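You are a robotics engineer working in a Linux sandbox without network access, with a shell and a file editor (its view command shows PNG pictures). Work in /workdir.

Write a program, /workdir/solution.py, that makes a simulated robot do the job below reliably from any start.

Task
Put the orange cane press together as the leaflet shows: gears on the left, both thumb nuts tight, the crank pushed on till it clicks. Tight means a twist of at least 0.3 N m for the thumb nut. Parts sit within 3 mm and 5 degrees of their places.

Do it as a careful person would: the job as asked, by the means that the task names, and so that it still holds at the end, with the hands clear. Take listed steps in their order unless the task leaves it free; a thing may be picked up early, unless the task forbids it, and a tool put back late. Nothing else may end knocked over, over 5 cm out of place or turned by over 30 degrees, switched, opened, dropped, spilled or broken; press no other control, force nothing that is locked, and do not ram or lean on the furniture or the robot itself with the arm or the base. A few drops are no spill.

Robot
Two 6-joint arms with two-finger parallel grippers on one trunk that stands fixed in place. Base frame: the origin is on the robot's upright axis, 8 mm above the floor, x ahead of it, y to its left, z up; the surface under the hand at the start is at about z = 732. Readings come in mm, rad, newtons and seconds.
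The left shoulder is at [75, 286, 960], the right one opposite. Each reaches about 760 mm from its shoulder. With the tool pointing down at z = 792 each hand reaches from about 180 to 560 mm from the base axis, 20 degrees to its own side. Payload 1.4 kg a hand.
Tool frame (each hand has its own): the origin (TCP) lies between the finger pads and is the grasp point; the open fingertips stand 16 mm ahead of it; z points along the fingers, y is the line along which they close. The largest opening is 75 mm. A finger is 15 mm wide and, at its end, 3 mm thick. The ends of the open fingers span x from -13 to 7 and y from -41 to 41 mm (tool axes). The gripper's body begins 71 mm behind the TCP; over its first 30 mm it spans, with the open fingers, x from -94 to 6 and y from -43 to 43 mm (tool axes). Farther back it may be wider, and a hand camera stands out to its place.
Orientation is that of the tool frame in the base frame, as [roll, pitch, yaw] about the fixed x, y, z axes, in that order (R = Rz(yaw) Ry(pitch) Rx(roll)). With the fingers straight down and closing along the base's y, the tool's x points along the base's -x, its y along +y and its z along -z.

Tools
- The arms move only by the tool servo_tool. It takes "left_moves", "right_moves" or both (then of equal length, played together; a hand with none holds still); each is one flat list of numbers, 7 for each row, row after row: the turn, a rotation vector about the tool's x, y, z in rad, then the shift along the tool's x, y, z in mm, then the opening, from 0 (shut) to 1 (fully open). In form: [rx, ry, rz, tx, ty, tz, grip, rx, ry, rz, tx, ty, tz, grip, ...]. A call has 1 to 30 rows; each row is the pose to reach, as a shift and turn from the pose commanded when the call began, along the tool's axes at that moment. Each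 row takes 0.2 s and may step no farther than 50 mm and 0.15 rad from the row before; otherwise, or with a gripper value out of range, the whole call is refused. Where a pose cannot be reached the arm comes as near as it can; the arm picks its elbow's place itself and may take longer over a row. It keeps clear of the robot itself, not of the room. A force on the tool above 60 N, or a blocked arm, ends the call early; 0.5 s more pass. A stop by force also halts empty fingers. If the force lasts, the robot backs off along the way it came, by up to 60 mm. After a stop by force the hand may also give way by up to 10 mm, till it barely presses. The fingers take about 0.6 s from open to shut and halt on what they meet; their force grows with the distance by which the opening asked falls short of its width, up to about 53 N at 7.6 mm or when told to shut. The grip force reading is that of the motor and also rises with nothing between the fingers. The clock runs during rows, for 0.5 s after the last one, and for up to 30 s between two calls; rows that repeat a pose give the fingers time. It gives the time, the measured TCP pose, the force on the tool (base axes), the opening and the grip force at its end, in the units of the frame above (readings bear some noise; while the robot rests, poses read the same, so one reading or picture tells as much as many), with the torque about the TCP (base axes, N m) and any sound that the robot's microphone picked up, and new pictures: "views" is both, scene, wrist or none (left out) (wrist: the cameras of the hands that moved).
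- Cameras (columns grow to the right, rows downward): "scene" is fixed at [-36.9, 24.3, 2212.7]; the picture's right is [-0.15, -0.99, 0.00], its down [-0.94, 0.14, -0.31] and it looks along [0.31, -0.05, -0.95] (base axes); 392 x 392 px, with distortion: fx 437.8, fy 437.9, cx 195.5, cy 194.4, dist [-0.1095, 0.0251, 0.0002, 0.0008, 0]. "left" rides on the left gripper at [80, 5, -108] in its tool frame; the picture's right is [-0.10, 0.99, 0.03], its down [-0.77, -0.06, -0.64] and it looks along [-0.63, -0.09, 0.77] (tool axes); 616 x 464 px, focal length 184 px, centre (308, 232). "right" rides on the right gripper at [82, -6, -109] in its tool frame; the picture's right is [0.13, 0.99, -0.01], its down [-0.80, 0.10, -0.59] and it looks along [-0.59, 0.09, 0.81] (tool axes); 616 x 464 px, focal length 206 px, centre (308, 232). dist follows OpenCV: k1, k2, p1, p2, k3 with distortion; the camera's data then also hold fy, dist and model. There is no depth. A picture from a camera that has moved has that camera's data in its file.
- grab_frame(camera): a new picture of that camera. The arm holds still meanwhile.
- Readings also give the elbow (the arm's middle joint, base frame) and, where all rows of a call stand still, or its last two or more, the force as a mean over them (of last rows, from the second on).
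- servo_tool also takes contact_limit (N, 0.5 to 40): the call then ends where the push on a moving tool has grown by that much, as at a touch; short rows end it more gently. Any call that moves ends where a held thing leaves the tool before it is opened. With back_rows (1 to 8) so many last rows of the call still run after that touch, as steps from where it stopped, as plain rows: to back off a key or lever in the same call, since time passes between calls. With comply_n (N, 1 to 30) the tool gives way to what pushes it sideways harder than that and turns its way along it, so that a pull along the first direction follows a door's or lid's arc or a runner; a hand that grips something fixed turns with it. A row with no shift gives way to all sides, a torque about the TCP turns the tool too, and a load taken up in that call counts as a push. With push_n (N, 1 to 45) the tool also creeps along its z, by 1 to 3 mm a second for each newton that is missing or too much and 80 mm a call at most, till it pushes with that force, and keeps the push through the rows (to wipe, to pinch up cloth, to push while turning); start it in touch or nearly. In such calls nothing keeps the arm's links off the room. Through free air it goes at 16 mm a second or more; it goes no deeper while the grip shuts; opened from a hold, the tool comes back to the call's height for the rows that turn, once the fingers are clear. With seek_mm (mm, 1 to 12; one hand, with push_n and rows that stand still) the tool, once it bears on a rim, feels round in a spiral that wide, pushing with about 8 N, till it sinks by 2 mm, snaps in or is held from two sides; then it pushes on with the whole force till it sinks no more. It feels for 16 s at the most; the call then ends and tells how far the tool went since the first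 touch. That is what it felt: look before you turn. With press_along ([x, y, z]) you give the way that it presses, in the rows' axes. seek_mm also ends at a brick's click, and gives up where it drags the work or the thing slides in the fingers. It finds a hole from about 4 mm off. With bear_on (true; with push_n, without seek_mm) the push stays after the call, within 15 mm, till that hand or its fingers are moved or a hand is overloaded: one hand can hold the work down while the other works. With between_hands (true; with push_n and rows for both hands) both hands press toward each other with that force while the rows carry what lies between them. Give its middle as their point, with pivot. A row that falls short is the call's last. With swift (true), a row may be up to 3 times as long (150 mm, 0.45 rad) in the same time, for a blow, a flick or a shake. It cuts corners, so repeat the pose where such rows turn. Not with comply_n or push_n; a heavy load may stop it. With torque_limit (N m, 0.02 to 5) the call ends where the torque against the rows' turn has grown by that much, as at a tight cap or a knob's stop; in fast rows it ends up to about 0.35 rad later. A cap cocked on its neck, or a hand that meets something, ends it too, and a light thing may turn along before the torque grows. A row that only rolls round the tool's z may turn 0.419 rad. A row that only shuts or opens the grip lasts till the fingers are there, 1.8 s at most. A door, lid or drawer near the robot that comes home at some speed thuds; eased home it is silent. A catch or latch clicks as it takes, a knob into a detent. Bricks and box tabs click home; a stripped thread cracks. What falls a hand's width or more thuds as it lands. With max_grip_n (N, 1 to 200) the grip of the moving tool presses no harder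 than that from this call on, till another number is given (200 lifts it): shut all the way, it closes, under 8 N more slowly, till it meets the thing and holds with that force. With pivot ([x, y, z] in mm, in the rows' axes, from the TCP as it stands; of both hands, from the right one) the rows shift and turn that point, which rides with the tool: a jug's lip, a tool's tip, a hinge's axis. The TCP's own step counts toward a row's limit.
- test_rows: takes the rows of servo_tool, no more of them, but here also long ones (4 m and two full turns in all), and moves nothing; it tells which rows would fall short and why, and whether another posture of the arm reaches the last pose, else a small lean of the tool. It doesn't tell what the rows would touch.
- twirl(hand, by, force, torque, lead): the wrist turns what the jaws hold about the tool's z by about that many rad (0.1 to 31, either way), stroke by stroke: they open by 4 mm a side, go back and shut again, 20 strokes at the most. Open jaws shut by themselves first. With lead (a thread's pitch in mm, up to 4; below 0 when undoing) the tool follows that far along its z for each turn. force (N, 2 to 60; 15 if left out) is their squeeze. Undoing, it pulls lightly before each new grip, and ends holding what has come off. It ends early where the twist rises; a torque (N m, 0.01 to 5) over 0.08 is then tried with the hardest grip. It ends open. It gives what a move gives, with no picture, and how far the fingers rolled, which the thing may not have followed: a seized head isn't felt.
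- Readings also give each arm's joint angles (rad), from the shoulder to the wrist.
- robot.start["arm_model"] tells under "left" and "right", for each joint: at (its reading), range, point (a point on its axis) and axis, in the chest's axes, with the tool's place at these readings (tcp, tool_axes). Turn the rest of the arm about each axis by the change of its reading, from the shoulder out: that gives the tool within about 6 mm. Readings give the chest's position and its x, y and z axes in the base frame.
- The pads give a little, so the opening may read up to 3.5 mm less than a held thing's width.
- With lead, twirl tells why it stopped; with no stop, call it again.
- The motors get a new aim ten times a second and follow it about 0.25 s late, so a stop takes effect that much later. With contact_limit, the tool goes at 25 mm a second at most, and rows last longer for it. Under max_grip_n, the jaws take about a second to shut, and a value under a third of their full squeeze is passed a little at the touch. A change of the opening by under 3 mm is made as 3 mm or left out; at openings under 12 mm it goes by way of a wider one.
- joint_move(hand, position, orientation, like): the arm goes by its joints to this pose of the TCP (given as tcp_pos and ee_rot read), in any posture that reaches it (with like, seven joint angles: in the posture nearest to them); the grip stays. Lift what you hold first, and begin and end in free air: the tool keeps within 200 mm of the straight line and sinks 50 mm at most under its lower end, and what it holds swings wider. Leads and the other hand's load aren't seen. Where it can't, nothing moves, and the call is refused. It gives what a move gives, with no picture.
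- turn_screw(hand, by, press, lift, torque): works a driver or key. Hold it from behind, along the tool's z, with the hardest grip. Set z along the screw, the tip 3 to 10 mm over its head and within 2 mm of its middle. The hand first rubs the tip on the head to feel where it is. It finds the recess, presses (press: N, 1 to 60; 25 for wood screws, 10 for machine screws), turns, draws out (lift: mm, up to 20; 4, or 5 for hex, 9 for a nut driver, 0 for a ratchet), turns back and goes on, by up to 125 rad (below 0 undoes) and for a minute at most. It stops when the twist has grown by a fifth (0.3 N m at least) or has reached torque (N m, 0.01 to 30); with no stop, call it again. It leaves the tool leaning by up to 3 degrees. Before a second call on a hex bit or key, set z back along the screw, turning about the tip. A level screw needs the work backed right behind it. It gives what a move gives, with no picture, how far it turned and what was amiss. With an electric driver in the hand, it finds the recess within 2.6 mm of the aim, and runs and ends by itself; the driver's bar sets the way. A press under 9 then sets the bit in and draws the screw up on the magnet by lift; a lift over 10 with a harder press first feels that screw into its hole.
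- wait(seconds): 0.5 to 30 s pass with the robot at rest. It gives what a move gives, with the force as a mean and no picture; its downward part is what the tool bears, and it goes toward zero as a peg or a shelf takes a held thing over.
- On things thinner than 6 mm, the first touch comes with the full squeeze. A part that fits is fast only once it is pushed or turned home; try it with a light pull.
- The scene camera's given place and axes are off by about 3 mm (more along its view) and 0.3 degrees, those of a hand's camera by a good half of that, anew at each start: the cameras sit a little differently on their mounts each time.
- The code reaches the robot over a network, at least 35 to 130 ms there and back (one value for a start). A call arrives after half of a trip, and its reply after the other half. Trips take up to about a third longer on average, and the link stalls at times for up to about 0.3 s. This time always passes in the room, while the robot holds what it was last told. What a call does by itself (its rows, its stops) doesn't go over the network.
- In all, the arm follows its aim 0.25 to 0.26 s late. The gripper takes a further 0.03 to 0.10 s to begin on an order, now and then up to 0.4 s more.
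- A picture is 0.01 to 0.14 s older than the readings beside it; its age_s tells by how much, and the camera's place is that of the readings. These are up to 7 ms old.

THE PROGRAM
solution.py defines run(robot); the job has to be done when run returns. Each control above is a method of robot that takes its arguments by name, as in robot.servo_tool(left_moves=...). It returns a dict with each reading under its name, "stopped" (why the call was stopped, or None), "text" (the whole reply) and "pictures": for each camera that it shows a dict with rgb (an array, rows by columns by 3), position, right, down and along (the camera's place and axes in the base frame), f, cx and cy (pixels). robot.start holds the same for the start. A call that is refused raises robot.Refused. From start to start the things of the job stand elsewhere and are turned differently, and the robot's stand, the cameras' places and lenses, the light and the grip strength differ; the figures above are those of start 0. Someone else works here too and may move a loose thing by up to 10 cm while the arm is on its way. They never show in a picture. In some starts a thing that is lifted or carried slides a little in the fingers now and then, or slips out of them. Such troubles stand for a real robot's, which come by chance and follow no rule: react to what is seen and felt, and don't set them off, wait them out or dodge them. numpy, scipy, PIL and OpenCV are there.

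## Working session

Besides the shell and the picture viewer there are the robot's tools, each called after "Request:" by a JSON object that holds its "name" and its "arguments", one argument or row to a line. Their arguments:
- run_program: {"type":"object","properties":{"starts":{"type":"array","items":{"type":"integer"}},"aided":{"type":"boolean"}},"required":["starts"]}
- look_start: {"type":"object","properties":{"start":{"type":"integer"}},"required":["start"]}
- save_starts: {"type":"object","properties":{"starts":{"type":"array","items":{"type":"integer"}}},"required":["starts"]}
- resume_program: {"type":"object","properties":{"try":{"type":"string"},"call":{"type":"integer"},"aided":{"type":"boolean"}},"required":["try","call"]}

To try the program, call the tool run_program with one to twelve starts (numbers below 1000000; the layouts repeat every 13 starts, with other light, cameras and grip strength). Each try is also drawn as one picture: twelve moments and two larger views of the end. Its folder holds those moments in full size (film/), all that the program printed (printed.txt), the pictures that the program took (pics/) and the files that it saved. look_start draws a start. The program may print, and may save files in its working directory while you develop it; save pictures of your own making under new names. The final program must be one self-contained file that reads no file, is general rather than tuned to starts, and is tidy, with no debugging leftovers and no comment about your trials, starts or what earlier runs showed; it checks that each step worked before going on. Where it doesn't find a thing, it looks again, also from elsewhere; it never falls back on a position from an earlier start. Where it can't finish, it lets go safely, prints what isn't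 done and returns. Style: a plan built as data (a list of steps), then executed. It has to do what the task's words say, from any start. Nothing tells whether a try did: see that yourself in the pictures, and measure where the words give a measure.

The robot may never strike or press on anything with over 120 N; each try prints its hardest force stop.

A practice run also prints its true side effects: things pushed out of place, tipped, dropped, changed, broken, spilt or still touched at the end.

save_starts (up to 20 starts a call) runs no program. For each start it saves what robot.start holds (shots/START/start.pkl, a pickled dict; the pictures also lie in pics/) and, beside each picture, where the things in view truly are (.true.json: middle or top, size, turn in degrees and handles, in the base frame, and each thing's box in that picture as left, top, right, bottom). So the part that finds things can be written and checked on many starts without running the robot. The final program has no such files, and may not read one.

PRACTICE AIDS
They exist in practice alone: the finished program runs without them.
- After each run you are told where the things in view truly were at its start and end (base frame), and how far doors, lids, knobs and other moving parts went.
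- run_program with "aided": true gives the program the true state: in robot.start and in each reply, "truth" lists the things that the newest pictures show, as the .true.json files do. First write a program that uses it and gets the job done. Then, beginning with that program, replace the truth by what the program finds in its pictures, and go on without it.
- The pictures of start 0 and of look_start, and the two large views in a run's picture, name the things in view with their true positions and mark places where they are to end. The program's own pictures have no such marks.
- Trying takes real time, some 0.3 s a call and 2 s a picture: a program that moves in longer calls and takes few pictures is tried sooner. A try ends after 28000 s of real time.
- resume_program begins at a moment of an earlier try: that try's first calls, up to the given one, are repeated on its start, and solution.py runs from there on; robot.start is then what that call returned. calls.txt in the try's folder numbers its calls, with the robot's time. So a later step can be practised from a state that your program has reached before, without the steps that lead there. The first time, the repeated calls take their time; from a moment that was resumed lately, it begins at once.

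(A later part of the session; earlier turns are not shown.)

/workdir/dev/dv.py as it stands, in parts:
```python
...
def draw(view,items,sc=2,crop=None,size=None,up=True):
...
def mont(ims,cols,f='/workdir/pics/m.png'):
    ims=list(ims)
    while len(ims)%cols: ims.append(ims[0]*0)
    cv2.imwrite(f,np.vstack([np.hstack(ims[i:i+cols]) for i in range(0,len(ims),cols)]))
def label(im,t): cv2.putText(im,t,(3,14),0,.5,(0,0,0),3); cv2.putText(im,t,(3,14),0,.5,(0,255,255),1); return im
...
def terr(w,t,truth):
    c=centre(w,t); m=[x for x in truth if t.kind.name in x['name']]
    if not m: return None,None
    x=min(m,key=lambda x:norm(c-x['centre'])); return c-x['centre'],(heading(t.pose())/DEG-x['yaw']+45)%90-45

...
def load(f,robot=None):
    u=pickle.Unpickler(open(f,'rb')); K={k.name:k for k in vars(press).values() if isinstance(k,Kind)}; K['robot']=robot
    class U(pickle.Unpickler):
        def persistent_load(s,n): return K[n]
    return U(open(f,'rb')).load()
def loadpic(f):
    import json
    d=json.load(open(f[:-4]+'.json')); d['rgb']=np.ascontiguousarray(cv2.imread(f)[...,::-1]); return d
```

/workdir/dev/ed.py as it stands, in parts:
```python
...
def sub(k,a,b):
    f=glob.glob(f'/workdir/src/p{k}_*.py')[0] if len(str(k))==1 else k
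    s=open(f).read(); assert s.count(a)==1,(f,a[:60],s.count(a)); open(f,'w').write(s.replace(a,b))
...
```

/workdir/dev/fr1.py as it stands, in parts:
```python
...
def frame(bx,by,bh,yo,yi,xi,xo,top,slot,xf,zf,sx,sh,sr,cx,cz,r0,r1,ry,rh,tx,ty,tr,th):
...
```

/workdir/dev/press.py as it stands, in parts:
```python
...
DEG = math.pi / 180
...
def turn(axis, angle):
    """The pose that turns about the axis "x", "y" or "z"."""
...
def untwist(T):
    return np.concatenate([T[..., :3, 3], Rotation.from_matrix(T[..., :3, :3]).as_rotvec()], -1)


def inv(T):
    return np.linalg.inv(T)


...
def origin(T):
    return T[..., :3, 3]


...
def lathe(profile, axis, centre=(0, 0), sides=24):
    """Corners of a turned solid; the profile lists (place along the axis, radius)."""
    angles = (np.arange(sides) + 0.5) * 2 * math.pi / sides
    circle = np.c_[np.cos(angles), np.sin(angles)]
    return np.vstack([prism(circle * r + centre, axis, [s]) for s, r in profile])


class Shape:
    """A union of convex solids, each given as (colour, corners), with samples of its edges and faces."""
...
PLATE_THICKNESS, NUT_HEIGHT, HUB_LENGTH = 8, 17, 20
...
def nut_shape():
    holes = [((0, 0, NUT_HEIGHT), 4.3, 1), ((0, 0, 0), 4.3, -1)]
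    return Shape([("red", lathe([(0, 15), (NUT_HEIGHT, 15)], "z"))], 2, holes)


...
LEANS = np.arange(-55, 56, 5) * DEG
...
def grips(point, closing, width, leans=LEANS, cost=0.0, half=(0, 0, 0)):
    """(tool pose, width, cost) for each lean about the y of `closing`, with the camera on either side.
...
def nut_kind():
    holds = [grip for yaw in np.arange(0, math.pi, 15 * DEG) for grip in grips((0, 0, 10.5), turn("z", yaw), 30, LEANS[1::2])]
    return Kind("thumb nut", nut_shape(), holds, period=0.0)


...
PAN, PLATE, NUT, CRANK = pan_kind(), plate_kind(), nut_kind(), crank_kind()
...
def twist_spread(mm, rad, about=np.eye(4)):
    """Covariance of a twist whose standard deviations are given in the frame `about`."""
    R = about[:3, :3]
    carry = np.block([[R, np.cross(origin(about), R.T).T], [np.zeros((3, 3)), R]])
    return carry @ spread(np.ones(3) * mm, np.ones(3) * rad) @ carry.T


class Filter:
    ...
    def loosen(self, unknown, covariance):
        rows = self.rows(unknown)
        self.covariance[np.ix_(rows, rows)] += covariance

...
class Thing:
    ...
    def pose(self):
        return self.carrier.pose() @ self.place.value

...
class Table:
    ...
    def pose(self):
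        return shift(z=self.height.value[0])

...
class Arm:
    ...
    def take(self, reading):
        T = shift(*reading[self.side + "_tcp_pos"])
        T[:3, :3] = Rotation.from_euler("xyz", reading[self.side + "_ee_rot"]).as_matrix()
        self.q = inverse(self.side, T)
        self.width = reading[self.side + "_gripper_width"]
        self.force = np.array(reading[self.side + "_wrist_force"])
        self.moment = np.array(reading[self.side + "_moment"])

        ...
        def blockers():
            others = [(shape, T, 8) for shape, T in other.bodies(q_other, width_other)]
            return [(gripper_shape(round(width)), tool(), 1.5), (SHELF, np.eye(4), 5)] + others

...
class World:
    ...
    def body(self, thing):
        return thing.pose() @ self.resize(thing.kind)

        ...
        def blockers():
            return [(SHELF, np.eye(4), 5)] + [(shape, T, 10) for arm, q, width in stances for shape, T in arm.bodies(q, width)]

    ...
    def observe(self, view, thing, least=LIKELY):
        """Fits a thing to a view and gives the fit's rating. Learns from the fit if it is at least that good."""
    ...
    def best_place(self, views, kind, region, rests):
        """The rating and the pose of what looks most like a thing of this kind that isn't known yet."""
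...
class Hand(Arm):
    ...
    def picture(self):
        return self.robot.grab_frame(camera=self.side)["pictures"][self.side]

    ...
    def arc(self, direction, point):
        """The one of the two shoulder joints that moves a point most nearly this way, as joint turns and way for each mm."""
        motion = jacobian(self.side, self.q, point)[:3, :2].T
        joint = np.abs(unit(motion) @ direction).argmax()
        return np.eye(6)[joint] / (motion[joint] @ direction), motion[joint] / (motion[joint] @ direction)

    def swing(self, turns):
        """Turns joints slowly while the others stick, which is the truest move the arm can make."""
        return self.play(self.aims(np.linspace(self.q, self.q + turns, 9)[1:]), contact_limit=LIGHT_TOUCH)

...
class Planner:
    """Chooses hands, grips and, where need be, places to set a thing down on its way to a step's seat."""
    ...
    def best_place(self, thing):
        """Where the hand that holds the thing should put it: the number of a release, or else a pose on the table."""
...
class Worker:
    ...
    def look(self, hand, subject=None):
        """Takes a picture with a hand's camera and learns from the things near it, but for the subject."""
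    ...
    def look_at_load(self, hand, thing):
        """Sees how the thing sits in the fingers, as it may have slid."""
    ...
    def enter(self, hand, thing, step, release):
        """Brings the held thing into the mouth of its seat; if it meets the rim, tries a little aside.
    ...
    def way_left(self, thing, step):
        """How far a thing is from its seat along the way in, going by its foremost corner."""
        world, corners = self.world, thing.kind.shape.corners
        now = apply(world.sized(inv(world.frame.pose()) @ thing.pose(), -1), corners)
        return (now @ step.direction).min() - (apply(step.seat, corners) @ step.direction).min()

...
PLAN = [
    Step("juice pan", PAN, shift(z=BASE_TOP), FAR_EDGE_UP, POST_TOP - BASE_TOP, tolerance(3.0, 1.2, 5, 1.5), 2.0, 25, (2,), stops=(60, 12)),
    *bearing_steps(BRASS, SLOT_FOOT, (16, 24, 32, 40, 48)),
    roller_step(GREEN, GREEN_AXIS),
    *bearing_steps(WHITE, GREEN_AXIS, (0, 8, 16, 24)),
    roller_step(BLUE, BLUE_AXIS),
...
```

```bash
cd /workdir && cat src/p9*.py; cat dev/harness.py dev/cfg.py dev/ed.py dev/build.py
```

```text
# ------------------------------------------------------------------------------------- the work

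SURVEY = ((-15, 340, 1020, 5), (5, 430, 1060, 28), (35, 420, 1060, 25), (55, 350, 1020, 5))
MOST_MOVES = 16
GROPING = np.array([(0, 0, 0), (0, 0, 0), (0, 1, 1), (0, -1, -1), (1, 0, 0), (-1, 0, 0)])


class Worker:
    """Looks, moves and fetches things."""

    def __init__(self, robot):
        self.robot, self.belief = robot, Filter()
        self.hands = [Hand(robot, side, self.belief) for side in SIDES]
        self.world = World(self.belief, self.hands, robot.start["pictures"]["scene"])
        self.busy = None

    def scene(self):
        return self.world.scene_view(self.robot.grab_frame(camera="scene")["pictures"]["scene"])

    def begin(self):
        """Lifts both arms and swings them aside."""
        for hand in self.hands:
            hand.rest_here()
            lifted, parked = hand.q - (0, 0.35, 0, 0, 0, 0), stance(hand.side, *PARKED)
            hand.glide([lifted, np.r_[parked[0], lifted[1:]], parked], opening=FULL_OPENING)
            hand.rest_here()

    def survey(self):
        """Looks over the table with all cameras, and finds the frame and whatever is not known yet."""
        world, views = self.world, [self.scene()]
        for hand in self.hands:
            for place in SURVEY:
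                hand.glide([stance(hand.side, *place)])
                views.insert(1, world.hand_view(hand, hand.picture()))
            hand.glide([stance(hand.side, *place) for place in (SURVEY[2], SURVEY[1], PARKED)])
        world.frame = world.discover(views[:1], FRAME, (np.abs(AREA_X - 480) < 230) & (np.abs(AREA_Y) < 350))
        for view in views:
            world.observe(view, world.frame)
        world.find_table_top(views)
        for kind in ON_THE_TABLE:
            thing = world.discover(views, kind, world.table_top)
            for view in views * (thing is not None):
                world.observe(view, thing)
            if kind is BLUE:
                world.find_rest(views)

    def go(self, hand, q, opening=None):
        """Takes a hand to a posture by a clear way, once the other one has made room."""
        if self.busy not in (None, hand):
            self.park()
        self.busy = hand
        route = [hand.q, *Room(self.world, hand).route(q, max(hand.width, opening or 0))]
        hand.drag = (hand.drag + USUAL_DRAG) / 2
        hand.glide(route[1:], opening=opening)
        hand.weigh(route[-2])

    def park(self):
        if self.busy:
            self.go(self.busy, stance(self.busy.side, *PARKED))
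        self.busy = None

    def look(self, hand, subject=None):
        """Takes a picture with a hand's camera and learns from the things near it, but for the subject."""
        world = self.world
        view = world.hand_view(hand, hand.picture())
        hand.forget_views()
        for thing in world.things:
            if thing is world.frame:
                world.observe(view, thing, 0.42)
            elif thing is not subject and thing.kind.grips and thing.carrier is world.table and norm(origin(thing.pose() - view.pose())) < 330:
                self.belief.loosen(thing.place, world.lying(thing.place.value, 0.7, 0.02))
                world.observe(view, thing, 0.5)
        return view

    def look_at(self, thing, hand):
        """Takes a picture from where a hand's camera sees the thing well."""
        world, body = self.world, self.world.body(thing)
        room, middle = Room(world, hand), apply(body, [thing.kind.shape.centre])[0]
        bearing = math.atan2(*(middle - arm_base(hand.side))[1::-1])
        back, aside, up, tilt, roll = grid((-40, 20, 80), (-90, -45, 0, 45, 90), (70, 120, 170, 220), (0.2, 0.55), (-0.9, 0, 0.9))
        tools = shift(*middle) @ turn("z", bearing) @ tool_pose((-back, aside, up), 0, tilt, roll)
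        others = [(other.kind.bulk, world.body(other), -0.5) for other in world.things if other is not thing]
        points, normals, _ = (values[::5] for values in thing.kind.shape.faces)
        points, normals = apply(body, points), normals @ body[:3, :3].T
        costs = room.strain(tools, 0 * Z) / 2
        for i in np.flatnonzero(np.isfinite(costs)):
            camera = tools[i] @ hand.lens
            rays = points - origin(camera)
            seen = in_sight(origin(camera), points, others + [(gripper_shape(FULL_OPENING), tools[i], 3)]) & (unit(rays) @ camera[:3, 2] > 0.7)
            area = (seen * np.maximum(-(unit(rays) * normals).sum(1), 0)).mean() * (150 / max(norm(rays).mean(), 150))**2
            costs[i] += 0.5 / (area + 0.01) + norm((hand.joints(tools[i]) - hand.q) * LEVERS) / 300
        _, choice = cheapest(costs, lambda i: np.inf if room.freedom(hand.joints(tools[i]), FULL_OPENING) < 20 else 0, 300)
        if choice is None:
            raise Setback(f"the {thing.kind.name} cannot be looked at")
        self.go(hand, hand.joints(tools[choice]), FULL_OPENING)
        return self.look(hand, thing)

    def look_at_load(self, hand, thing):
        """Sees how the thing sits in the fingers, as it may have slid."""
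        view, grip = self.look(hand, thing), inv(thing.place.value)
        sliding = twist_spread((1, 0.1, 1), (0.005, 0.04, 0.005), grip)
        self.belief.loosen(thing.place, sliding)
        if self.world.observe(view, thing, 0.48) < 0.48:
            self.belief.loosen(thing.place, 25 * sliding)
            if self.world.observe(view, thing) < LIKELY:
                self.belief.loosen(thing.place, -25 * sliding)
                raise Setback(f"the {thing.kind.name} is not seen in the fingers")

    def pick(self, thing, planner):
        """Goes over a thing, makes sure of its place, grips it and lifts it."""
        world, choice = self.world, planner.best_grip(thing, self.busy)
        if choice is None:
            raise Setback(f"the {thing.kind.name} cannot be gripped")
        hand, number = choice
        grip, opening = planner.grips[number], planner.opening(number)
        tool = thing.pose() @ grip
        self.go(hand, hand.joints(raised(tool, way_out(tool))), FULL_OPENING)
        if world.confirm(self.look(hand, thing), thing) < LIKELY:
            world.forget(thing)
            raise Setback(f"the {thing.kind.name} is gone")
        if np.abs(difference(thing.pose() @ grip, tool) / tolerance(15, 15, 15, 14)).max() > 1:
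            raise Setback(f"the {thing.kind.name} is not where it was")
        tool = thing.pose() @ grip
        hand.glide(hand.line(hand.pose(), raised(tool, way_out(tool, 40)), raised(tool, 5 * Z)), 12, opening)
        hand.settle(raised(tool, 4 * Z), tolerance(1.5, 1.5, 4, 2), tries=4)
        if hand.settle(tool, tolerance(2, 2, 1.3, 2.5), tries=5) > 2.5:
            hand.slide(raised(tool, way_out(tool)))
            raise Setback(f"the fingers did not get to the {thing.kind.name}")
        hand.grip(0)
        if not -3.5 < hand.width - planner.widths[number] < 3.5:
            hand.grip(opening)
            hand.slide(raised(tool, way_out(tool)))
            raise Setback(f"the fingers missed the {thing.kind.name}")
        place = inv(hand.pose()) @ thing.pose()
        off = untwist(place @ grip) * (1, 0, 1, 0, 1, 0)
        place = twist(off) @ inv(grip)
        world.hand_over(thing, hand, place, twist_spread((2.5, 0.7, 2.5), (0.015, 0.06, 0.015), inv(place)))
        hand.bear(thing.kind.weight, apply(place, [thing.kind.balance])[0])
        hand.slide(raised(tool, way_out(tool)))

    def set_down(self, hand, thing, spot):
        """Puts the held thing on the table."""
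        world = self.world
        self.go(hand, hand.joints(raised(spot, 45 * Z) @ inv(thing.place.value)))
        self.look_at_load(hand, thing)
        hand.feel(between(hand.pose(), raised(spot, 10 * Z) @ inv(thing.place.value), 4))
        if hand.settle(raised(spot, 7 * Z), tolerance(4, 4, 4, 1.5), thing.place.value, tries=3) > 2.5:
            world.table_top[np.hypot(AREA_X - spot[0, 3], AREA_Y - spot[1, 3]) < 30] = 0
            hand.slide(raised(hand.pose(), 30 * Z))
            raise Setback("something lies in the way")
        hand.feel(between(hand.pose(), spot @ inv(thing.place.value), 2))
        place = inv(world.table.pose()) @ spot
        place = shift(*(origin(thing.pose()) - origin(spot))[:2]) @ place
        hand.release(20)
        world.hand_over(thing, world.table, place, world.lying(place, 3, 0.08))
        hand.slide(raised(hand.pose(), way_out(hand.pose())))

    def enter(self, hand, thing, step, release):
        """Brings the held thing into the mouth of its seat; if it meets the rim, tries a little aside.

        Gives its poses on the way in, by the way that is left.
        """
        world = self.world

        def on_way(left, aside=0.0):
            way = max(left - step.drops[release], 0) * step.direction + aside
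            return world.frame.pose() @ world.sized(raised(step.releases[release], way))

        self.go(hand, hand.joints(on_way(step.entry + step.hover) @ inv(thing.place.value)))
        self.look_at_load(hand, thing)
        for aside in step.play * GROPING:
            hand.slide(*(on_way(step.entry + spare, aside) @ inv(thing.place.value) for spare in (12, 9)))
            axes = world.frame.pose()[:3, :3]
            turns, tangent = hand.arc(axes @ step.direction, thing.place.value)
            axes += np.outer(tangent - axes @ step.direction, step.direction)
            for _ in range(3):
                self.look_at_load(hand, thing)
                before = thing.pose()
                miss = hand.settle(raised(on_way(step.entry, aside), 7 * tangent), step.aim, thing.place.value, axes)
                if miss < 1 and norm(origin(thing.pose() - before)) < 6:
                    break
            hand.swing(turns * (step.entry - 8 - self.way_left(thing, step)))
            print("  depth %.1f" % (step.entry - self.way_left(thing, step)), hand.force)
            if self.way_left(thing, step) < step.entry - 4:
                return on_way
        hand.slide(on_way(step.entry + step.hover) @ inv(thing.place.value))
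        raise Setback(f"the {thing.kind.name} did not find its way in")

    def way_left(self, thing, step):
        """How far a thing is from its seat along the way in, going by its foremost corner."""
        world, corners = self.world, thing.kind.shape.corners
        now = apply(world.sized(inv(world.frame.pose()) @ thing.pose(), -1), corners)
        return (now @ step.direction).min() - (apply(step.seat, corners) @ step.direction).min()

    def let_go(self, hand, thing, step, on_way):
        world = self.world
        place = world.sized(step.seat)
        out = on_way(step.entry + step.hover) @ inv(thing.place.value)
        hand.release(12)
        world.hand_over(thing, world.frame, place, twist_spread(1.5, 0.03))
        hand.slide(out)

    def lower_in(self, hand, thing, step, release):
        """Lowers the held thing into its seat and lets it go."""
        on_way, frame = self.enter(hand, thing, step, release), self.world.frame
        for left in step.stops:
            hand.feel(between(hand.pose(), on_way(left) @ inv(thing.place.value), 4))
            with contextlib.suppress(Setback):
                self.look_at_load(hand, thing)
            hand.settle(on_way(left), tolerance(1.0, 0.8, 3, 1.0), thing.place.value, frame.pose(), 5)
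        hand.feel(between(hand.pose(), on_way(0) @ inv(thing.place.value), 3))
        print("  left %.1f" % (self.way_left(thing, step) - step.drops[release]))
        if self.way_left(thing, step) > step.drops[release] + 6:
            hand.slide(on_way(step.entry + step.hover) @ inv(thing.place.value))
            raise Setback(f"the {thing.kind.name} did not go in")
        self.let_go(hand, thing, step, on_way)

    def check_seat(self, thing, step):
        world = self.world
        rating = world.observe(self.look_at(thing, self.busy), thing)
        off = origin(thing.place.value - world.sized(step.seat))
        thing.fitted = True

    def advance(self, step, planner):
        """Does the next thing that the step needs. Tells whether the step is done."""
        world = self.world
        parts = [thing for thing in world.find(step.kind) if not thing.fitted]
        if not parts:
            self.park()
            world.discover([self.scene()], step.kind, world.table_top)
            return False
        thing = min(parts, key=lambda part: (part.carrier is world.table, norm(origin(part.pose() - world.frame.pose()))))
        if thing.carrier is world.table:
            self.pick(thing, planner)
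        elif thing.carrier is world.frame:
            step.finish(self, thing, step)
        else:
            self.look_at_load(thing.carrier, thing)
            release, spot = planner.best_place(thing)
            if spot is None:
                step.fit(self, thing.carrier, thing, step, release)
            else:
                self.set_down(thing.carrier, thing, spot)
        return thing.fitted

    def carry_out(self, step):
        planner = Planner(self.world, step)
        for _ in range(MOST_MOVES):
            try:
                if self.advance(step, planner):
                    return True
            except Setback as setback:
                print(f"{step.title}: {setback}")
                self.recover()
        return False

    def recover(self):
        for thing in list(self.world.things):
            if thing.carrier in self.hands and thing.carrier.width < 0.3 and thing.kind is not PAN:
                self.world.things.remove(thing)
                self.belief.remove(thing.place)


# ------------------------------------------------------------------------------------- the plan

@dataclass(eq=False)
class Step:
    """One part to fit. It comes to its `seat` in the frame against `direction`, and meets its guides `entry` before.

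    It is lined up there within `aim`, held in one of the `attitudes`, and let go one of the `drops` short of the seat.
    """
    title: str
    kind: Kind
    seat: np.ndarray
    attitudes: np.ndarray
    entry: float
    aim: np.ndarray
    play: float
    hover: float = 38
    drops: tuple = (0,)
    direction: tuple = (0, 0, 1)
    stops: tuple = ()
    fit: callable = Worker.lower_in
    finish: callable = Worker.check_seat

    def __post_init__(self):
        self.direction = np.array(self.direction, float)
        which, self.drops = grid(np.arange(len(self.attitudes)), self.drops)
        self.releases = raised(self.seat @ self.attitudes[which], self.drops[:, None] * self.direction)


EITHER_WAY = turn("z", np.array([0, math.pi]))
ANY_TURN = np.arange(0, 360, 15) * DEG
FAR_EDGE_UP = np.vstack([shift(-56) @ turn("y", -tilt * DEG) @ shift(55) @ EITHER_WAY for tilt in (25, 30)])


def bearing_steps(kind, height, drops):
    return [Step(f"{side} {kind.name}", kind, shift(0, -SIDES[side] * CHEEK_Y, height), EITHER_WAY, POST_TOP - height,
                 tolerance(0.9, 0.45, 3.5, (1.8, 1.8, 1.0)), 1.0, drops=drops) for side in SIDES]


def roller_step(kind, height):
    return Step(kind.name, kind, shift(z=height), turn("y", ANY_TURN), POST_TOP + 22 - height, tolerance(2.5, 1.5, 5, 1.5), 2.0, 30, (1, 5), stops=(30,))


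def nut_step(side):
    seat = shift(SIDES[side] * STUD_X, -SIDES[side] * CHEEK_Y, POST_TOP + PLATE_THICKNESS)
    return Step(f"{side} thumb nut", NUT, seat, turn("z", ANY_TURN), STUD_TOP - seat[2, 3], tolerance(0.4, 0.4, 3.5, (1.5, 1.5, 8)), 0.8, 25, (12,))


PLAN = [
    Step("juice pan", PAN, shift(z=BASE_TOP), FAR_EDGE_UP, POST_TOP - BASE_TOP, tolerance(3.0, 1.2, 5, 1.5), 2.0, 25, (2,), stops=(60, 12)),
    *bearing_steps(BRASS, SLOT_FOOT, (16, 24, 32, 40, 48)),
    roller_step(GREEN, GREEN_AXIS),
    *bearing_steps(WHITE, GREEN_AXIS, (0, 8, 16, 24)),
    roller_step(BLUE, BLUE_AXIS),
    *bearing_steps(BLACK, BLUE_AXIS, (8, 14)),
    Step("top plate", PLATE, shift(z=POST_TOP), EITHER_WAY, STUD_TOP - POST_TOP, tolerance(0.55, 0.55, 3, (1.3, 1.3, 0.4)), 1.2, 25),
    *map(nut_step, SIDES),
    Step("crank", CRANK, shift(0, 18 - BLUE_END, BLUE_AXIS), turn("y", np.arange(-90, 91, 15) * DEG), 18,
         tolerance(0.4, 3.5, 0.4, (1.2, 5, 1.2)), 0.8, 25, direction=(0, -1, 0)),
]
from dv import *
import traceback,json
class Proxy:
    def __init__(s,r): s.r=r; s.start=r.start; s.Refused=r.Refused; s.n=0; s.L=[]; s.truth=None; s.clock=0; s.k=0; s.last=-9
    def __getattr__(s,name):
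        def f(**k):
            s.n+=1; o=getattr(s.r,name)(**k); s.L.append((s.n,name,k,{a:b for a,b in o.items() if a!='pictures'}))
            if o.get('truth') and o.get('pictures'): s.truth=o['truth']
            for c,p in (o.get('pictures') or {}).items():
                os.makedirs('raw',exist_ok=True); cv2.imwrite(f'raw/{s.n}.png',p['rgb'][...,::-1]); json.dump({a:np.array(b).tolist() for a,b in p.items() if a!='rgb'},open(f'raw/{s.n}.json','w'))
            s.clock=o.get('clock',s.clock)
            for l in o['text'].split('\n'):
                if any(x in l.lower() for x in('sound','heard','click','thud','crack')): print(f'   [{s.n}] !!',l[:200])
            return o
        return f
def install(P,cfg):
    def trace(cls,name,fmt):
        f=getattr(cls,name)
        def g(*a,**k):
            n=P.n; r=f(*a,**k); t=fmt(r,*a,**k)
            if t: print(f'  [{n}-{P.n}] {name}',t)
            return r
        setattr(cls,name,g)
    def fs(r,h,goal,within,point=np.eye(4),axes=np.eye(4),*a,**k): return f'{r:.1f} '+str((np.kron(np.eye(2),inv(axes[:3,:3]))@difference(h.pose()@point,goal)*np.repeat([1,1/DEG],3)).round(1))+f' F{h.force.round()}'
    trace(Hand,'settle',fs)
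    trace(Hand,'grip',lambda r,h,o,*a,**k:f'{o:.0f} -> {h.width}')
    trace(Hand,'weigh',lambda r,h,*a:h.weight and f'{h.weight:.2f} +-{h.weight_variance**.5:.2f} F{h.force.round()}')
    def fg(r,h,wp,*a,**k):
        if sys._getframe(2).f_code.co_name in('slide',): return 'off '+str((difference(h.pose(),h.pose(wp[-1]))*np.repeat([1,1/DEG],3)).round(1))+f' F{h.force.round()}'
    trace(Hand,'feel',lambda r,h,p:f'{r} off '+str((difference(h.pose(),p[-1])*np.repeat([1,1/DEG],3)).round(1))+f' F{h.force.round()}')
    if cfg.get('GLIDES'): trace(Hand,'glide',fg)
    trace(Hand,'play',lambda r,h,*a,**k:P.A.append((P.n,h.side,h.aim,h.q,h.force,h.moment,h.width,h.drag.copy())))
    trace(Planner,'best_grip',lambda r,p,t,*a:r and f'{r[0].side} cost {p.cost:.1f} at {origin(t.pose()).round()} tilt {math.acos(-(t.pose()@p.grips[r[1]])[2,2])/DEG:.0f}')
    ob=World.observe; P.A=[]; os.makedirs('ov',exist_ok=True)
    def observe(w,v,t,*a,**k):
        b=inv(w.frame.pose())@t.pose(); r=ob(w,v,t,*a,**k); who=sys._getframe(1).f_code.co_name
        if t is w.frame: v.fr=r
        if who not in('look','survey') and not who.startswith('<'):
            d=difference(inv(w.frame.pose())@t.pose(),b)*np.repeat([1,1/DEG],3); R=lambda x:'-' if x is None else '%.2f'%x
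            print(f'  [{P.n}] {who} {R(r)} frame {R(getattr(v,"fr",None))} moved {d.round(1)}'+(' true '+str((-terr(w,t,P.truth)[0]+origin(w.frame.pose())).round(1)) if P.truth and terr(w,t,P.truth)[0] is not None else ''))
            cv2.imwrite(f'ov/{P.n}.jpg',label(draw(v,[(x.kind.shape,w.body(x),w.blockers(v,x)) for x in [t]+[x for x in w.things if x is w.frame or x.carrier is w.frame and x is not t]],3,crop=60,size=(520,520)),f'{P.n} {who} {R(r)}'))
        return r
    World.observe=observe
def run(robot):
    sys.stdout=open('log.txt','w',buffering=1); cfg={}; exec(open('/workdir/dev/cfg.py').read(),globals(),cfg); P=Proxy(robot); install(P,cfg); t0=time.process_time()
    adv=Worker.advance
    def advance(w,step,planner):
        P.k=getattr(P,'k',0)+1 if getattr(P,'last',-9)>=P.n-1 else 0; P.last=P.n
        if P.k>2: raise RuntimeError('stuck')
        save((w,PLAN.index(step),P.n),f's{P.n}.pkl'); print(f'[{P.n}] {step.title} t={P.clock:.0f} cpu={time.process_time()-t0:.0f}'); return adv(w,step,planner)
    Worker.advance=advance
    try:
        if cfg.get('RESUME'): w,first,P.n=load('/workdir/runs/'+cfg['RESUME'],P)
        else: w,first=Worker(P),0; w.begin(); w.survey(); print('scale',w.world.scale,origin(w.world.frame.pose()),[(t.kind.name[:5],round(float(getattr(t,'rating',0)),2)) for t in w.world.things])
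        if 'pre' in cfg: cfg['pre'](w,P)
        for i in cfg.get('STEPS',range(99)):
            if first<=i<len(PLAN) and not w.carry_out(PLAN[i]): print('GAVE UP'); break
        save((w,i+1 if 'i' in dir() else first,P.n),f's{P.n}.pkl'); print('END',P.n,P.clock,time.process_time()-t0)
        if 'post' in cfg: cfg['post'](w,P)
    except Exception: traceback.print_exc(file=sys.stdout)
    pickle.dump((P.L,P.A),open('L.pkl','wb'))
RESUME='020_start130/s298.pkl'
STEPS=range(11)
import glob
def sub(k,a,b):
    f=glob.glob(f'/workdir/src/p{k}_*.py')[0] if len(str(k))==1 else k
    s=open(f).read(); assert s.count(a)==1,(f,a[:60],s.count(a)); open(f,'w').write(s.replace(a,b))
def cut(k,a,b,new):
    "replace from the start of a up to (not including) b"
    f=glob.glob(f'/workdir/src/p{k}_*.py')[0] if len(str(k))==1 else k
    s=open(f).read(); assert s.count(a)==1,(f,a[:60],s.count(a)); i=s.index(a); j=s.index(b,i+1) if b else len(s); open(f,'w').write(s[:i]+new+s[j:])
import glob
open('/workdir/dev/press.py','w').write('\n\n'.join(open(f).read() for f in sorted(glob.glob('/workdir/src/p*.py'))))
```

```bash
cd /workdir && cat dev/dv.py dev/lg dev/ov.py; ls runs shots | head -80; tail -40 runs/021*/log.txt; head -5 runs/021*/calls.txt; tail -3 runs/021*/calls.txt
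```

```text
import types,io,press,pickle,glob,time,sys,os
os.environ['OPENBLAS_NUM_THREADS']='1'
from press import *
np.set_printoptions(precision=2,suppress=True,linewidth=200)
def draw(view,items,sc=2,crop=None,size=None,up=True):
    im=cv2.resize((255*(view.rgb[...,::-1]/255.)**0.8).astype(np.uint8),None,fx=sc,fy=sc,interpolation=cv2.INTER_CUBIC); first=None
    for k,it in enumerate(items):
        sh,T=it[:2]; C=inv(view.pose())@T; e=sh.edges_seen(origin(inv(C)),2000); P=apply(C,e[:,0])
        if len(it)>2 and isinstance(it[2],list): P=P[in_sight(np.zeros(3),P,[(b,inv(view.pose())@Tb,m) for b,Tb,m in it[2]])]
        uv=view.project(P); uv=uv[(P[:,2]>10)&view.contains(uv)]
        if first is None: first=uv
        for p in uv: cv2.circle(im,tuple(np.round(((p+.5)*sc-.5)*16).astype(int)),12,(255,0,255) if k==0 else (255,255,0),-1,cv2.LINE_AA,4)
    if crop and len(first):
        c=(first.min(0)+first.max(0))/2; r=max((first.max(0)-first.min(0)).max()/2+crop,25)
        im=cv2.warpAffine(im,np.array([[1,0,(r-c[0])*sc],[0,1,(r-c[1])*sc]]),(int(2*r*sc),)*2)
    if size: im=cv2.resize(im,size,interpolation=cv2.INTER_AREA)
    return np.ascontiguousarray(im[::-1,::-1]) if view.distortion is None and up else im
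def mont(ims,cols,f='/workdir/pics/m.png'):
    ims=list(ims)
    while len(ims)%cols: ims.append(ims[0]*0)
    cv2.imwrite(f,np.vstack([np.hstack(ims[i:i+cols]) for i in range(0,len(ims),cols)]))
def label(im,t): cv2.putText(im,t,(3,14),0,.5,(0,0,0),3); cv2.putText(im,t,(3,14),0,.5,(0,255,255),1); return im
def centre(w,t): return apply(w.body(t),[t.kind.shape.centre])[0]
def terr(w,t,truth):
    c=centre(w,t); m=[x for x in truth if t.kind.name in x['name']]
    if not m: return None,None
    x=min(m,key=lambda x:norm(c-x['centre'])); return c-x['centre'],(heading(t.pose())/DEG-x['yaw']+45)%90-45

class Pk(pickle.Pickler):
    def persistent_id(s,o):
        if isinstance(o,Kind): return o.name
        if isinstance(o,types.SimpleNamespace) or type(o).__name__=='Proxy': return 'robot'
def save(o,f): Pk(open(f,'wb')).dump(o)
def load(f,robot=None):
    u=pickle.Unpickler(open(f,'rb')); K={k.name:k for k in vars(press).values() if isinstance(k,Kind)}; K['robot']=robot
    class U(pickle.Unpickler):
        def persistent_load(s,n): return K[n]
    return U(open(f,'rb')).load()
def loadpic(f):
    import json
    d=json.load(open(f[:-4]+'.json')); d['rgb']=np.ascontiguousarray(cv2.imread(f)[...,::-1]); return d
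#!/bin/bash
# lg RUN [grep -v pattern]
cat /workdir/runs/$1*/log.txt | sed -E 's/ +/ /g; s/\[ /[/g; s/ \]/]/g; s/-0\.( |\])/0\1/g; s/\.( |\])/\1/g; s/look_at_load/load/' | grep -vE "${2:-^$}" | cut -c1-170
from dv import *
d=glob.glob(f'/workdir/runs/{sys.argv[1]}*')[0]; ns=sys.argv[2:] or sorted((os.path.basename(f)[:-4] for f in glob.glob(d+'/ov/*')),key=int)
c=min(len(ns),3) if len(ns)<=6 else 4 if len(ns)<=12 else 6; s=min(520,1500//c)
mont([cv2.resize(cv2.imread(f'{d}/ov/{n}.jpg'),(s,s),interpolation=cv2.INTER_AREA) for n in ns],c)
runs:
002_start5
003_start0
005_start4
007_start43
008_start43
009_start43
010_start17
010_start30
010_start43
011_start43
012_start17
012_start43
012_start5
012_start8
013_start17
013_start43
014_start130
014_start131
014_start132
014_start133
014_start134
014_start135
014_start136
014_start137
014_start138
014_start139
014_start140
014_start142
015_start130
016_start130
016_start131
016_start135
017_start130
018_start130
019_start130
020_start130
021_start130

shots:
0
1
10
108
11
12
13
14
15
17
2
21
26
27
28
3
30
34
4
43
47
5
56
6
60
69
7
8
82
9
95
[298] top plate t=0 cpu=0
  [299] look_at_load 0.54 frame -1.00 moved [-0.7  0.4  0.4  0.3  0.4  0.3] true [ 453.  -150.1  730. ]
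  [300-300] weigh 1.21 +-0.32 F[-4.  3. -2.]
  [301] look_at_load 0.60 frame 0.51 moved [-0.  -0.2  0.4 -0.4  0.1  0. ] true [ 455.9 -154.2  729.2]
  [303] look_at_load 0.60 frame 0.63 moved [-0.   0.2  0.  -0.   0.2  0. ] true [ 455.  -154.8  728.7]
  [303-306] settle 0.7 [-0.3  0.4  0.1 -0.3  0.7 -0.2] F[ 1. -2. -0.]
  [307] look_at_load 0.65 frame 0.64 moved [ 0.1 -0.2  0.  -0.2 -0.2  0. ] true [ 455.5 -155.1  730.3]
  [307-309] settle 0.8 [-0.4 -0.1 -0.  -0.5  0.5 -0.1] F[ 0.  0. -1.]
  depth 11.5 [-1.6  1.7 -1.5]
  [310-311] feel True off [-0.3 -0.7  3.1 -0.3 -0.1 -0.3] F[ 3. -3.  0.]
  left 2.8
[313] top plate t=696 cpu=3
  [315] check_seat 0.57 frame 0.70 moved [ 0.8  0.7  0.5 -0.9 -0.6 -0.8] true [ 455.7 -154.7  731. ]
[315] left thumb nut t=699 cpu=3
  [315-315] best_grip right cost 1.7 at [ 341. -140.  730.] tilt 0
  [320] confirm 0.68 frame 0.52 moved [-0.5  0.1 -0.3  0.2  0.1  0.2] true [ 456.4 -156.5  731.3]
  [321-322] settle 0.4 [ 0.1 -0.6  0.2  0.  -0.2  0.2] F[-0. -0.  0.]
  [322-327] settle 0.9 [ 1.3 -0.2  1.2  0.1 -0.2 -0.1] F[-1.  0.  2.]
  [327-328] grip 0 -> 26.9
[329] left thumb nut t=730 cpu=6
  [330] look_at_load 0.72 frame 0.61 moved [-1.6  3.2 -4.4  4.3  1.6 -0. ] true [ 457.5 -159.9  734.9]
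  [331-331] weigh 0.21 +-0.10 F[-4. -1. -1.]
  [332] look_at_load 0.74 frame 0.62 moved [-0.9  0.6 -1.6  0.4  0.5  0. ] true [ 458.3 -157.4  738.4]
  [334] look_at_load 0.72 frame 0.61 moved [-0.2  0.1 -0.7 -0.3 -0.2  0. ] true [ 459.1 -158.4  739.1]
  [334-340] settle 0.5 [ 0.1 -0.1 -1.2 -0.4 -0.7 -0.1] F[-1. -1. -0.]
  depth 8.1 [-1.2 -0.6  0.5]
  [341-342] feel True off [-1.2 -0.4 -0.5 -0.2  0.4 -0.4] F[ 2.  2. -0.]
  left -0.6
[344] left thumb nut t=750 cpu=8
  [346] check_seat -0.10 frame -1.00 moved [0. 0. 0. 0. 0. 0.] true [ 492.2 -172.   730.9]
END 346 753.1 8.719794321
1 0.8 s joint_move
2 7.3 s servo_tool
3 8.9 s servo_tool
4 9.7 s joint_move
5 10.5 s joint_move
344 750.2 s servo_tool
345 753.1 s servo_tool
346 753.2 s grab_frame
```

```bash
cd /workdir && cat > dev/t8.py <<'E'
from dv import *
ims=[]
for n in (320,330,334,346):
    im=cv2.imread(f'/workdir/runs/021_start130/raw/{n}.png')[::-1,::-1]
    ims.append(label(np.ascontiguousarray(im),str(n)))
mont(ims,2)
E
cd dev && python3 t8.py; python3 - <<'E'
import pickle
L,A=pickle.load(open('/workdir/runs/021_start130/L.pkl','rb'))
for n,name,k,o in L:
    if n in(320,330,334,346):
        print(n,[ (x['name'],x['centre'],x.get('size'),x.get('yaw')) for x in o['truth'] if 'nut' in x['name']])
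print([x for x in o['truth'] if 'nut' in x['name'] or 'frame' in x['name']])
E
```

```text
320 [('thumb nut', [347.0, -131.0, 740.0], [29.0, 29.0, 16.0], -89.0), ('thumb nut', [291.0, -102.0, 740.0], [29.0, 29.0, 16.0], 36.0)]
330 [('thumb nut', [346.0, -132.0, 797.0], [29.0, 29.0, 16.0], -90.0), ('thumb nut', [291.0, -102.0, 740.0], [29.0, 29.0, 16.0], 36.0)]
334 [('thumb nut', [433.0, -101.0, 919.0], [29.0, 29.0, 16.0], -62.0), ('thumb nut', [291.0, -102.0, 740.0], [29.0, 29.0, 16.0], 36.0)]
346 [('thumb nut', [468.0, -115.0, 891.0], [29.0, 29.0, 16.0], 94.0), ('thumb nut', [291.0, -102.0, 740.0], [29.0, 29.0, 16.0], 36.0)]
[{'name': 'thumb nut', 'centre': [468.0, -115.0, 891.0], 'size': [29.0, 29.0, 16.0], 'yaw': 94.0, 'tilt': 180, 'foot_top_z': [883.0, 899.0]}, {'name': 'thumb nut', 'centre': [291.0, -102.0, 740.0], 'size': [29.0, 29.0, 16.0], 'yaw': 36.0, 'tilt': 0, 'foot_top_z': [732.0, 748.0]}]
```

View /workdir/pics/m.png

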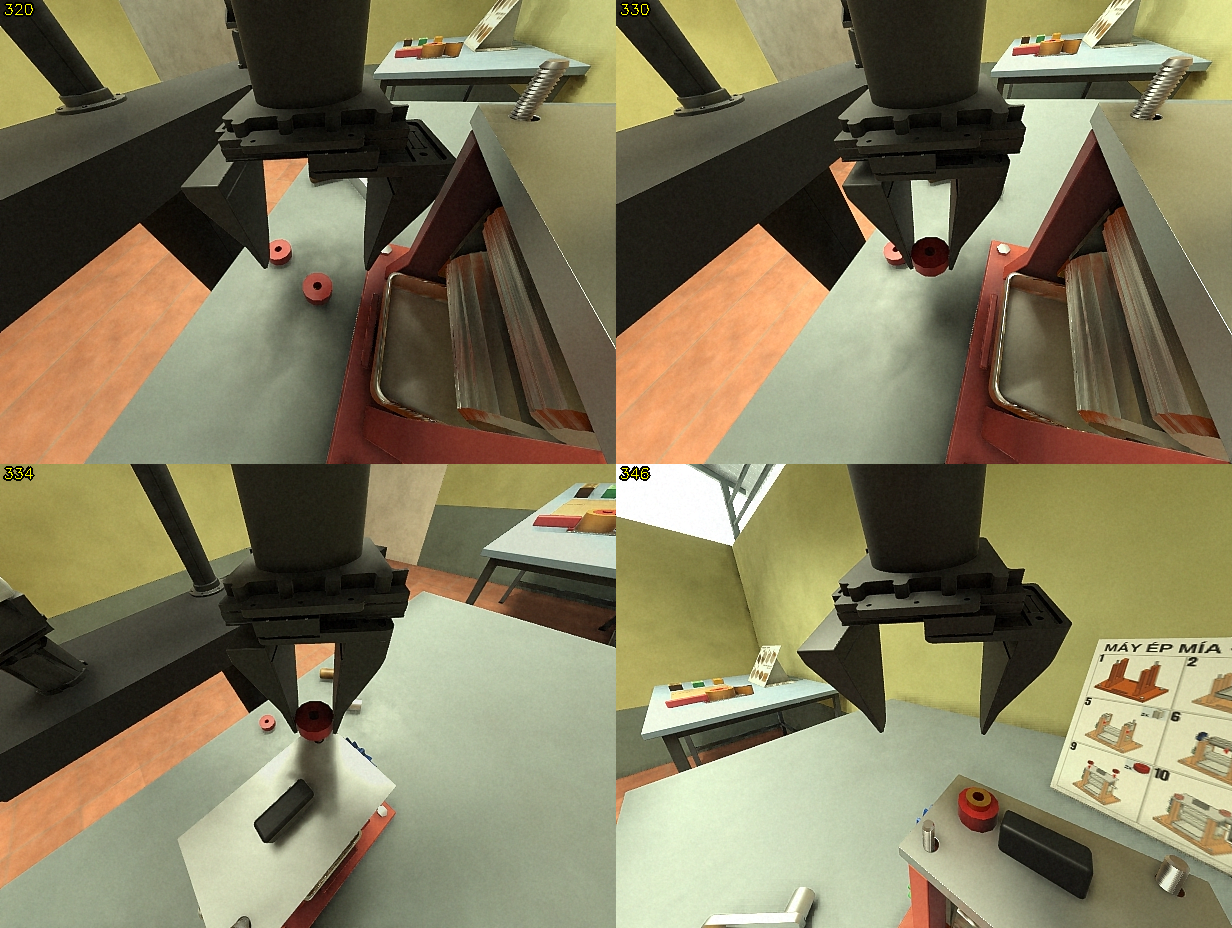

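```bash
cd /workdir && cat > dev/t8.py <<'E'
from dv import *
import press
L,A=pickle.load(open('/workdir/runs/021_start130/L.pkl','rb')); TR={n:o.get('truth') for n,_,_,o in L}
def shape(R,z0,h,Rh):
    return Shape([("red", lathe([(z0,R),(h,R)],"z",sides=12)),("yellow",lathe([(0,9),(z0,9)],"z",sides=12))],2,[((0,0,h),Rh,1),((0,0,0),Rh,-1)])
ims=[]
for R,z0,h,Rh in [(15,5,17,4.2),(15,4.5,17,4.2),(14.75,4.5,17,4.2),(14.75,5,17,4.2),(14.5,5,17,4.2),(15,4,17,4.2),(15,6,17,4.2)]:
    NUT.shape=NUT.bulk=shape(R,z0,h,Rh)
    w,_,_=load('/workdir/runs/021_start130/s329.pkl'); hand=w.hands[1]; t=[x for x in w.world.things if x.carrier is hand][0]
    print(R,z0,h,Rh,'prior',untwist(t.place.value)[:3], w.world.scale)
    for n in (330,332,334):
        hand.picture=lambda:loadpic(f'/workdir/runs/021_start130/raw/{n}.png')
        v=w.look(hand,t); w.belief.loosen(t.place,twist_spread((1,.1,1),(.005,.04,.005),inv(t.place.value))); r=w.world.observe(v,t,.3)
        print('  ',n,'%.2f'%r,untwist(t.place.value)[:3],t.pose()[:3,2],(-terr(w.world,t,TR[n])[0]+origin(w.world.frame.pose())).round(1))
        if (R,z0)==(15,5): ims.append(draw(v,[(NUT.shape,w.world.body(t),w.world.blockers(v,t))],10,12,(500,500)))
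mont(ims,3)
E
cd dev && python3 t8.py
```

```text
15 5 17 4.2 prior [-0.95  0.   18.87] 0.9606824098097795
   330 0.70 [ 0.1   0.21 19.25] [0.01 0.01 1.  ] [ 456.2 -156.1  730.8]
   332 0.70 [ 0.07  0.25 19.21] [-0.05  0.07  1.  ] [ 454.7 -154.3  732.5]
   334 0.64 [ 0.38  0.23 19.01] [-0.06  0.08  0.99] [ 455.1 -155.   732.2]
15 4.5 17 4.2 prior [-0.95  0.   18.87] 0.9606824098097795
   330 0.70 [-0.35  0.24 19.58] [0.01 0.   1.  ] [ 456.3 -156.5  731.2]
   332 0.70 [-0.46  0.3  19.65] [-0.04  0.06  1.  ] [ 455.  -154.6  733. ]
   334 0.65 [-0.19  0.28 19.53] [-0.06  0.07  1.  ] [ 455.5 -155.3  732.8]
14.75 4.5 17 4.2 prior [-0.95  0.   18.87] 0.9606824098097795
   330 0.71 [ 0.06  0.15 18.95] [ 0.01 -0.    1.  ] [ 456.1 -156.   730.5]
   332 0.70 [ 0.1   0.18 18.79] [-0.04  0.05  1.  ] [ 454.4 -154.2  732. ]
   334 0.65 [ 0.46  0.16 18.51] [-0.05  0.06  1.  ] [ 454.8 -154.9  731.6]
14.75 5 17 4.2 prior [-0.95  0.   18.87] 0.9606824098097795
   330 0.69 [ 0.63  0.14 18.48] [0.01 0.01 1.  ] [ 455.9 -155.6  730. ]
   332 0.69 [ 0.76  0.16 18.18] [-0.05  0.06  1.  ] [ 454.1 -153.5  730.8]
   334 0.63 [ 1.15  0.14 17.86] [-0.06  0.07  1.  ] [ 454.5 -154.1  730.4]
14.5 5 17 4.2 prior [-0.95  0.   18.87] 0.9606824098097795
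   330 0.69 [ 1.1   0.07 17.76] [0.01 0.   1.  ] [ 455.7 -155.   729.2]
   332 0.67 [ 1.42  0.07 17.17] [-0.04  0.06  1.  ] [ 453.7 -153.4  730.2]
   334 0.62 [ 1.9   0.03 16.7 ] [-0.05  0.07  1.  ] [ 454.  -154.1  729.6]
15 4 17 4.2 prior [-0.95  0.   18.87] 0.9606824098097795
   330 0.70 [-0.95  0.23 20.09] [ 0.01 -0.01  1.  ] [ 456.4 -157.   731.7]
   332 0.71 [-1.22  0.3  20.34] [-0.04  0.05  1.  ] [ 455.6 -155.1  733.7]
   334 0.66 [-0.96  0.29 20.27] [-0.05  0.06  1.  ] [ 456.1 -155.8  733.6]
15 6 17 4.2 prior [-0.95  0.   18.87] 0.9606824098097795
   330 0.70 [ 1.16  0.09 18.38] [0.   0.03 1.  ] [ 455.8 -155.3  729.9]
   332 0.66 [ 1.39  0.1  18.01] [-0.07  0.08  0.99] [ 453.8 -153.6  731.1]
   334 0.61 [ 1.72  0.07 17.7 ] [-0.08  0.1   0.99] [ 454.2 -154.3  730.7]
```

```bash
cd /workdir/dev && python3 - <<'E'
from ed import *
sub(2,'''    holes = [((0, 0, NUT_HEIGHT), 4.3, 1), ((0, 0, 0), 4.3, -1)]
    return Shape([("red", lathe([(0, 15), (NUT_HEIGHT, 15)], "z"))], 2, holes)''','''    knob, collar = lathe([(5, 15), (NUT_HEIGHT, 15)], "z", sides=12), lathe([(0, 9), (5, 9)], "z", sides=12)
    return Shape([("red", knob), ("yellow", collar)], 2, [((0, 0, NUT_HEIGHT), 4.2, 1), ((0, 0, 0), 4.2, -1)])''')
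sub(4,'''    holds = [grip for yaw in np.arange(0, math.pi, 15 * DEG) for grip in grips((0, 0, 10.5), turn("z", yaw), 30, LEANS[1::2])]''','''    holds = [grip for yaw in np.arange(0, math.pi, 15 * DEG) for grip in grips((0, 0, 11.5), turn("z", yaw), 29, LEANS[1::2])]''')
E
python3 build.py
cat > cfg.py <<'E'
RESUME='021_start130/s329.pkl'
STEPS=[]
def pre(w,P):
    step=PLAN[10]; hand=w.hands[1]; t=[x for x in w.world.things if x.carrier is hand][0]; pl=Planner(w.world,step)
    w.look_at_load(hand,t); rel,spot=pl.best_place(t)
    def tr(tag):
        hand.picture(); print(tag,P.n,[(x['centre'],x['yaw'],x['tilt'],x['foot_top_z']) for x in P.truth if 'nut' in x['name'] and x['centre'][2]>800],'left %.1f'%w.way_left(t,step),'F',hand.force,hand.moment,'q6 %.0f'%(hand.q[5]/DEG),hand.width)
    try: on_way=w.enter(hand,t,step,rel)
    except Setback as e: print(e); return
    tr('entered')
    turns,tan=hand.arc(Z,t.place.value)
    print(hand.swing(turns*-5)); tr('more')
    for k in range(5):
        o=P.twirl(hand='right',by=6.28,force=15,torque=0.4,lead=2); hand.take(o); print(o['text'][:400].split('clock')[0],o['stopped']); tr('twirl')
        print([l for l in o['text'].split('\n') if not l.startswith(('left','right','chest'))])
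E
```

```text
(no output)
```

Request:
{"name": "resume_program", "arguments": {
  "try": "021_start130",
  "call": 329,
  "aided": true
}}

```text
start 130: the program ran to its end; ended at 961 s after 21 calls; force stops 0; side effects: cp nut is still touched; picture: runs/022_start130/film.png
truly, at the start (base frame, mm): juice pan middle [321.0, -429.0, 743.0], turned 139.0 degrees; brass bearing middle [380.0, 180.0, 742.0], turned 132.0 degrees; brass bearing middle [427.0, 296.0, 742.0], turned -20.0 degrees; white bearing middle [366.0, 324.0, 754.0], turned -145.0 degrees; white bearing middle [362.0, -39.0, 754.0], turned 85.0 degrees; black bearing middle [561.0, 227.0, 748.0], turned 172.0 degrees; black bearing middle [480.0, -15.0, 748.0], turned 160.0 degrees; green gear roller middle [488.0, -415.0, 764.0], turned -178.0 degrees; blue gear roller middle [561.0, -434.0, 764.0], turned 180.0 degrees; top plate middle [637.0, -23.0, 746.0], turned 148.0 degrees; thumb nut middle [347.0, -131.0, 740.0], turned -89.0 degrees; thumb nut middle [291.0, -102.0, 740.0], turned 36.0 degrees; press crank middle [333.0, 48.0, 743.0], turned 126.0 degrees
truly, at the end (base frame, mm): juice pan middle [457.0, -154.0, 755.0], turned -92.0 degrees; white bearing middle [458.0, -98.0, 819.0], turned 88.0 degrees; black bearing middle [458.0, -98.0, 858.0], turned 88.0 degrees; green gear roller middle [457.0, -145.0, 797.0], turned -2.0 degrees; blue gear roller middle [457.0, -158.0, 841.0], turned 178.0 degrees; top plate middle [455.0, -155.0, 890.0], turned 88.0 degrees; thumb nut middle [430.0, -97.0, 896.0], turned 14.0 degrees; thumb nut middle [291.0, -102.0, 740.0], turned 36.0 degrees; press crank middle [333.0, 48.0, 743.0], turned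 126.0 degrees; roller rest middle [523.0, -424.0, 741.0], turned -95.0 degrees
```

```bash
cd /workdir && dev/lg 022 | cut -c1-300
```

```text
 [330] load 0.70 frame 0.61 moved [0.1 -1.2 -0.4 -0.7 -0.1 -0.1] true [456 -156.1 730.7]
 [331-331] weigh 0.22 +-0.10 F[-2 -2 -1]
 [332] load 0.64 frame 0.53 moved [0.1 -0.1 0.1 -0.1 -0.1 0] true [453.1 -153.3 732.4]
 [334] load 0.62 frame 0.56 moved [0 0 0.1 0 0.1 0] true [453.4 -153.4 732.8]
 [334-336] settle 0.6 [0 0.2 -2.3 0.5 0.1 -0.2] F[1 1 0]
 depth 10.3 [-4.1 -1.3 -0.4]
entered 338 [([430.0, -97.0, 899.0], -64.0, 0, [891.0, 907.0])] left 7.0 F [-4.1 -1.3 -0.4] [0.07 -0.27 0.02] q6 -97 26.9
True
more 340 [([430.0, -97.0, 899.0], -64.0, 0, [891.0, 907.0])] left 6.6 F [-2.2 -1 3.9] [0.01 0.1 0.02] q6 -97 26.5
 None
twirl 342 [([430.0, -97.0, 898.0], -68.0, 0, [890.0, 906.0])] left 2.3 F [2.3 0.2 0.9] [-0.03 0.01 0.04] q6 77 74.9
['clock: 788.6', 'fingers rolled: 6.283', 'strokes: 3']
 None
twirl 344 [([430.0, -97.0, 897.0], -72.0, 0, [889.0, 905.0])] left 1.7 F [2.4 0.4 1.2] [-0.02 -0.04 0.02] q6 75 64.4
['clock: 829.9', 'fingers rolled: 6.283', 'strokes: 3']
 None
twirl 346 [([430.0, -97.0, 896.0], -17.0, 0, [888.0, 904.0])] left 1.8 F [1.9 0.6 -0.3] [-0.02 -0.02 0.07] q6 114 74.9
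['clock: 892.6', 'fingers rolled: 5.585', 'strokes: 3']
 the arm has no room for the strokes
twirl 348 [([430.0, -97.0, 896.0], 3.0, 0, [888.0, 904.0])] left -7.9 F [3.2 1 0.2] [-0.05 0.04 0.02] q6 104 25.7
['clock: 923.8', 'fingers rolled: 0.052', 'strokes: 3', 'stopped: the arm has no room for the strokes']
 the arm has no room for the strokes
twirl 350 [([430.0, -97.0, 896.0], 15.0, 0, [888.0, 904.0])] left -17.2 F [2.4 1.8 0.1] [-0.07 0.03 0.01] q6 105 25.4
['clock: 960.5', 'fingers rolled: 0.349', 'strokes: 3', 'stopped: the arm has no room for the strokes']
END 350 960.5 2.873051709
```

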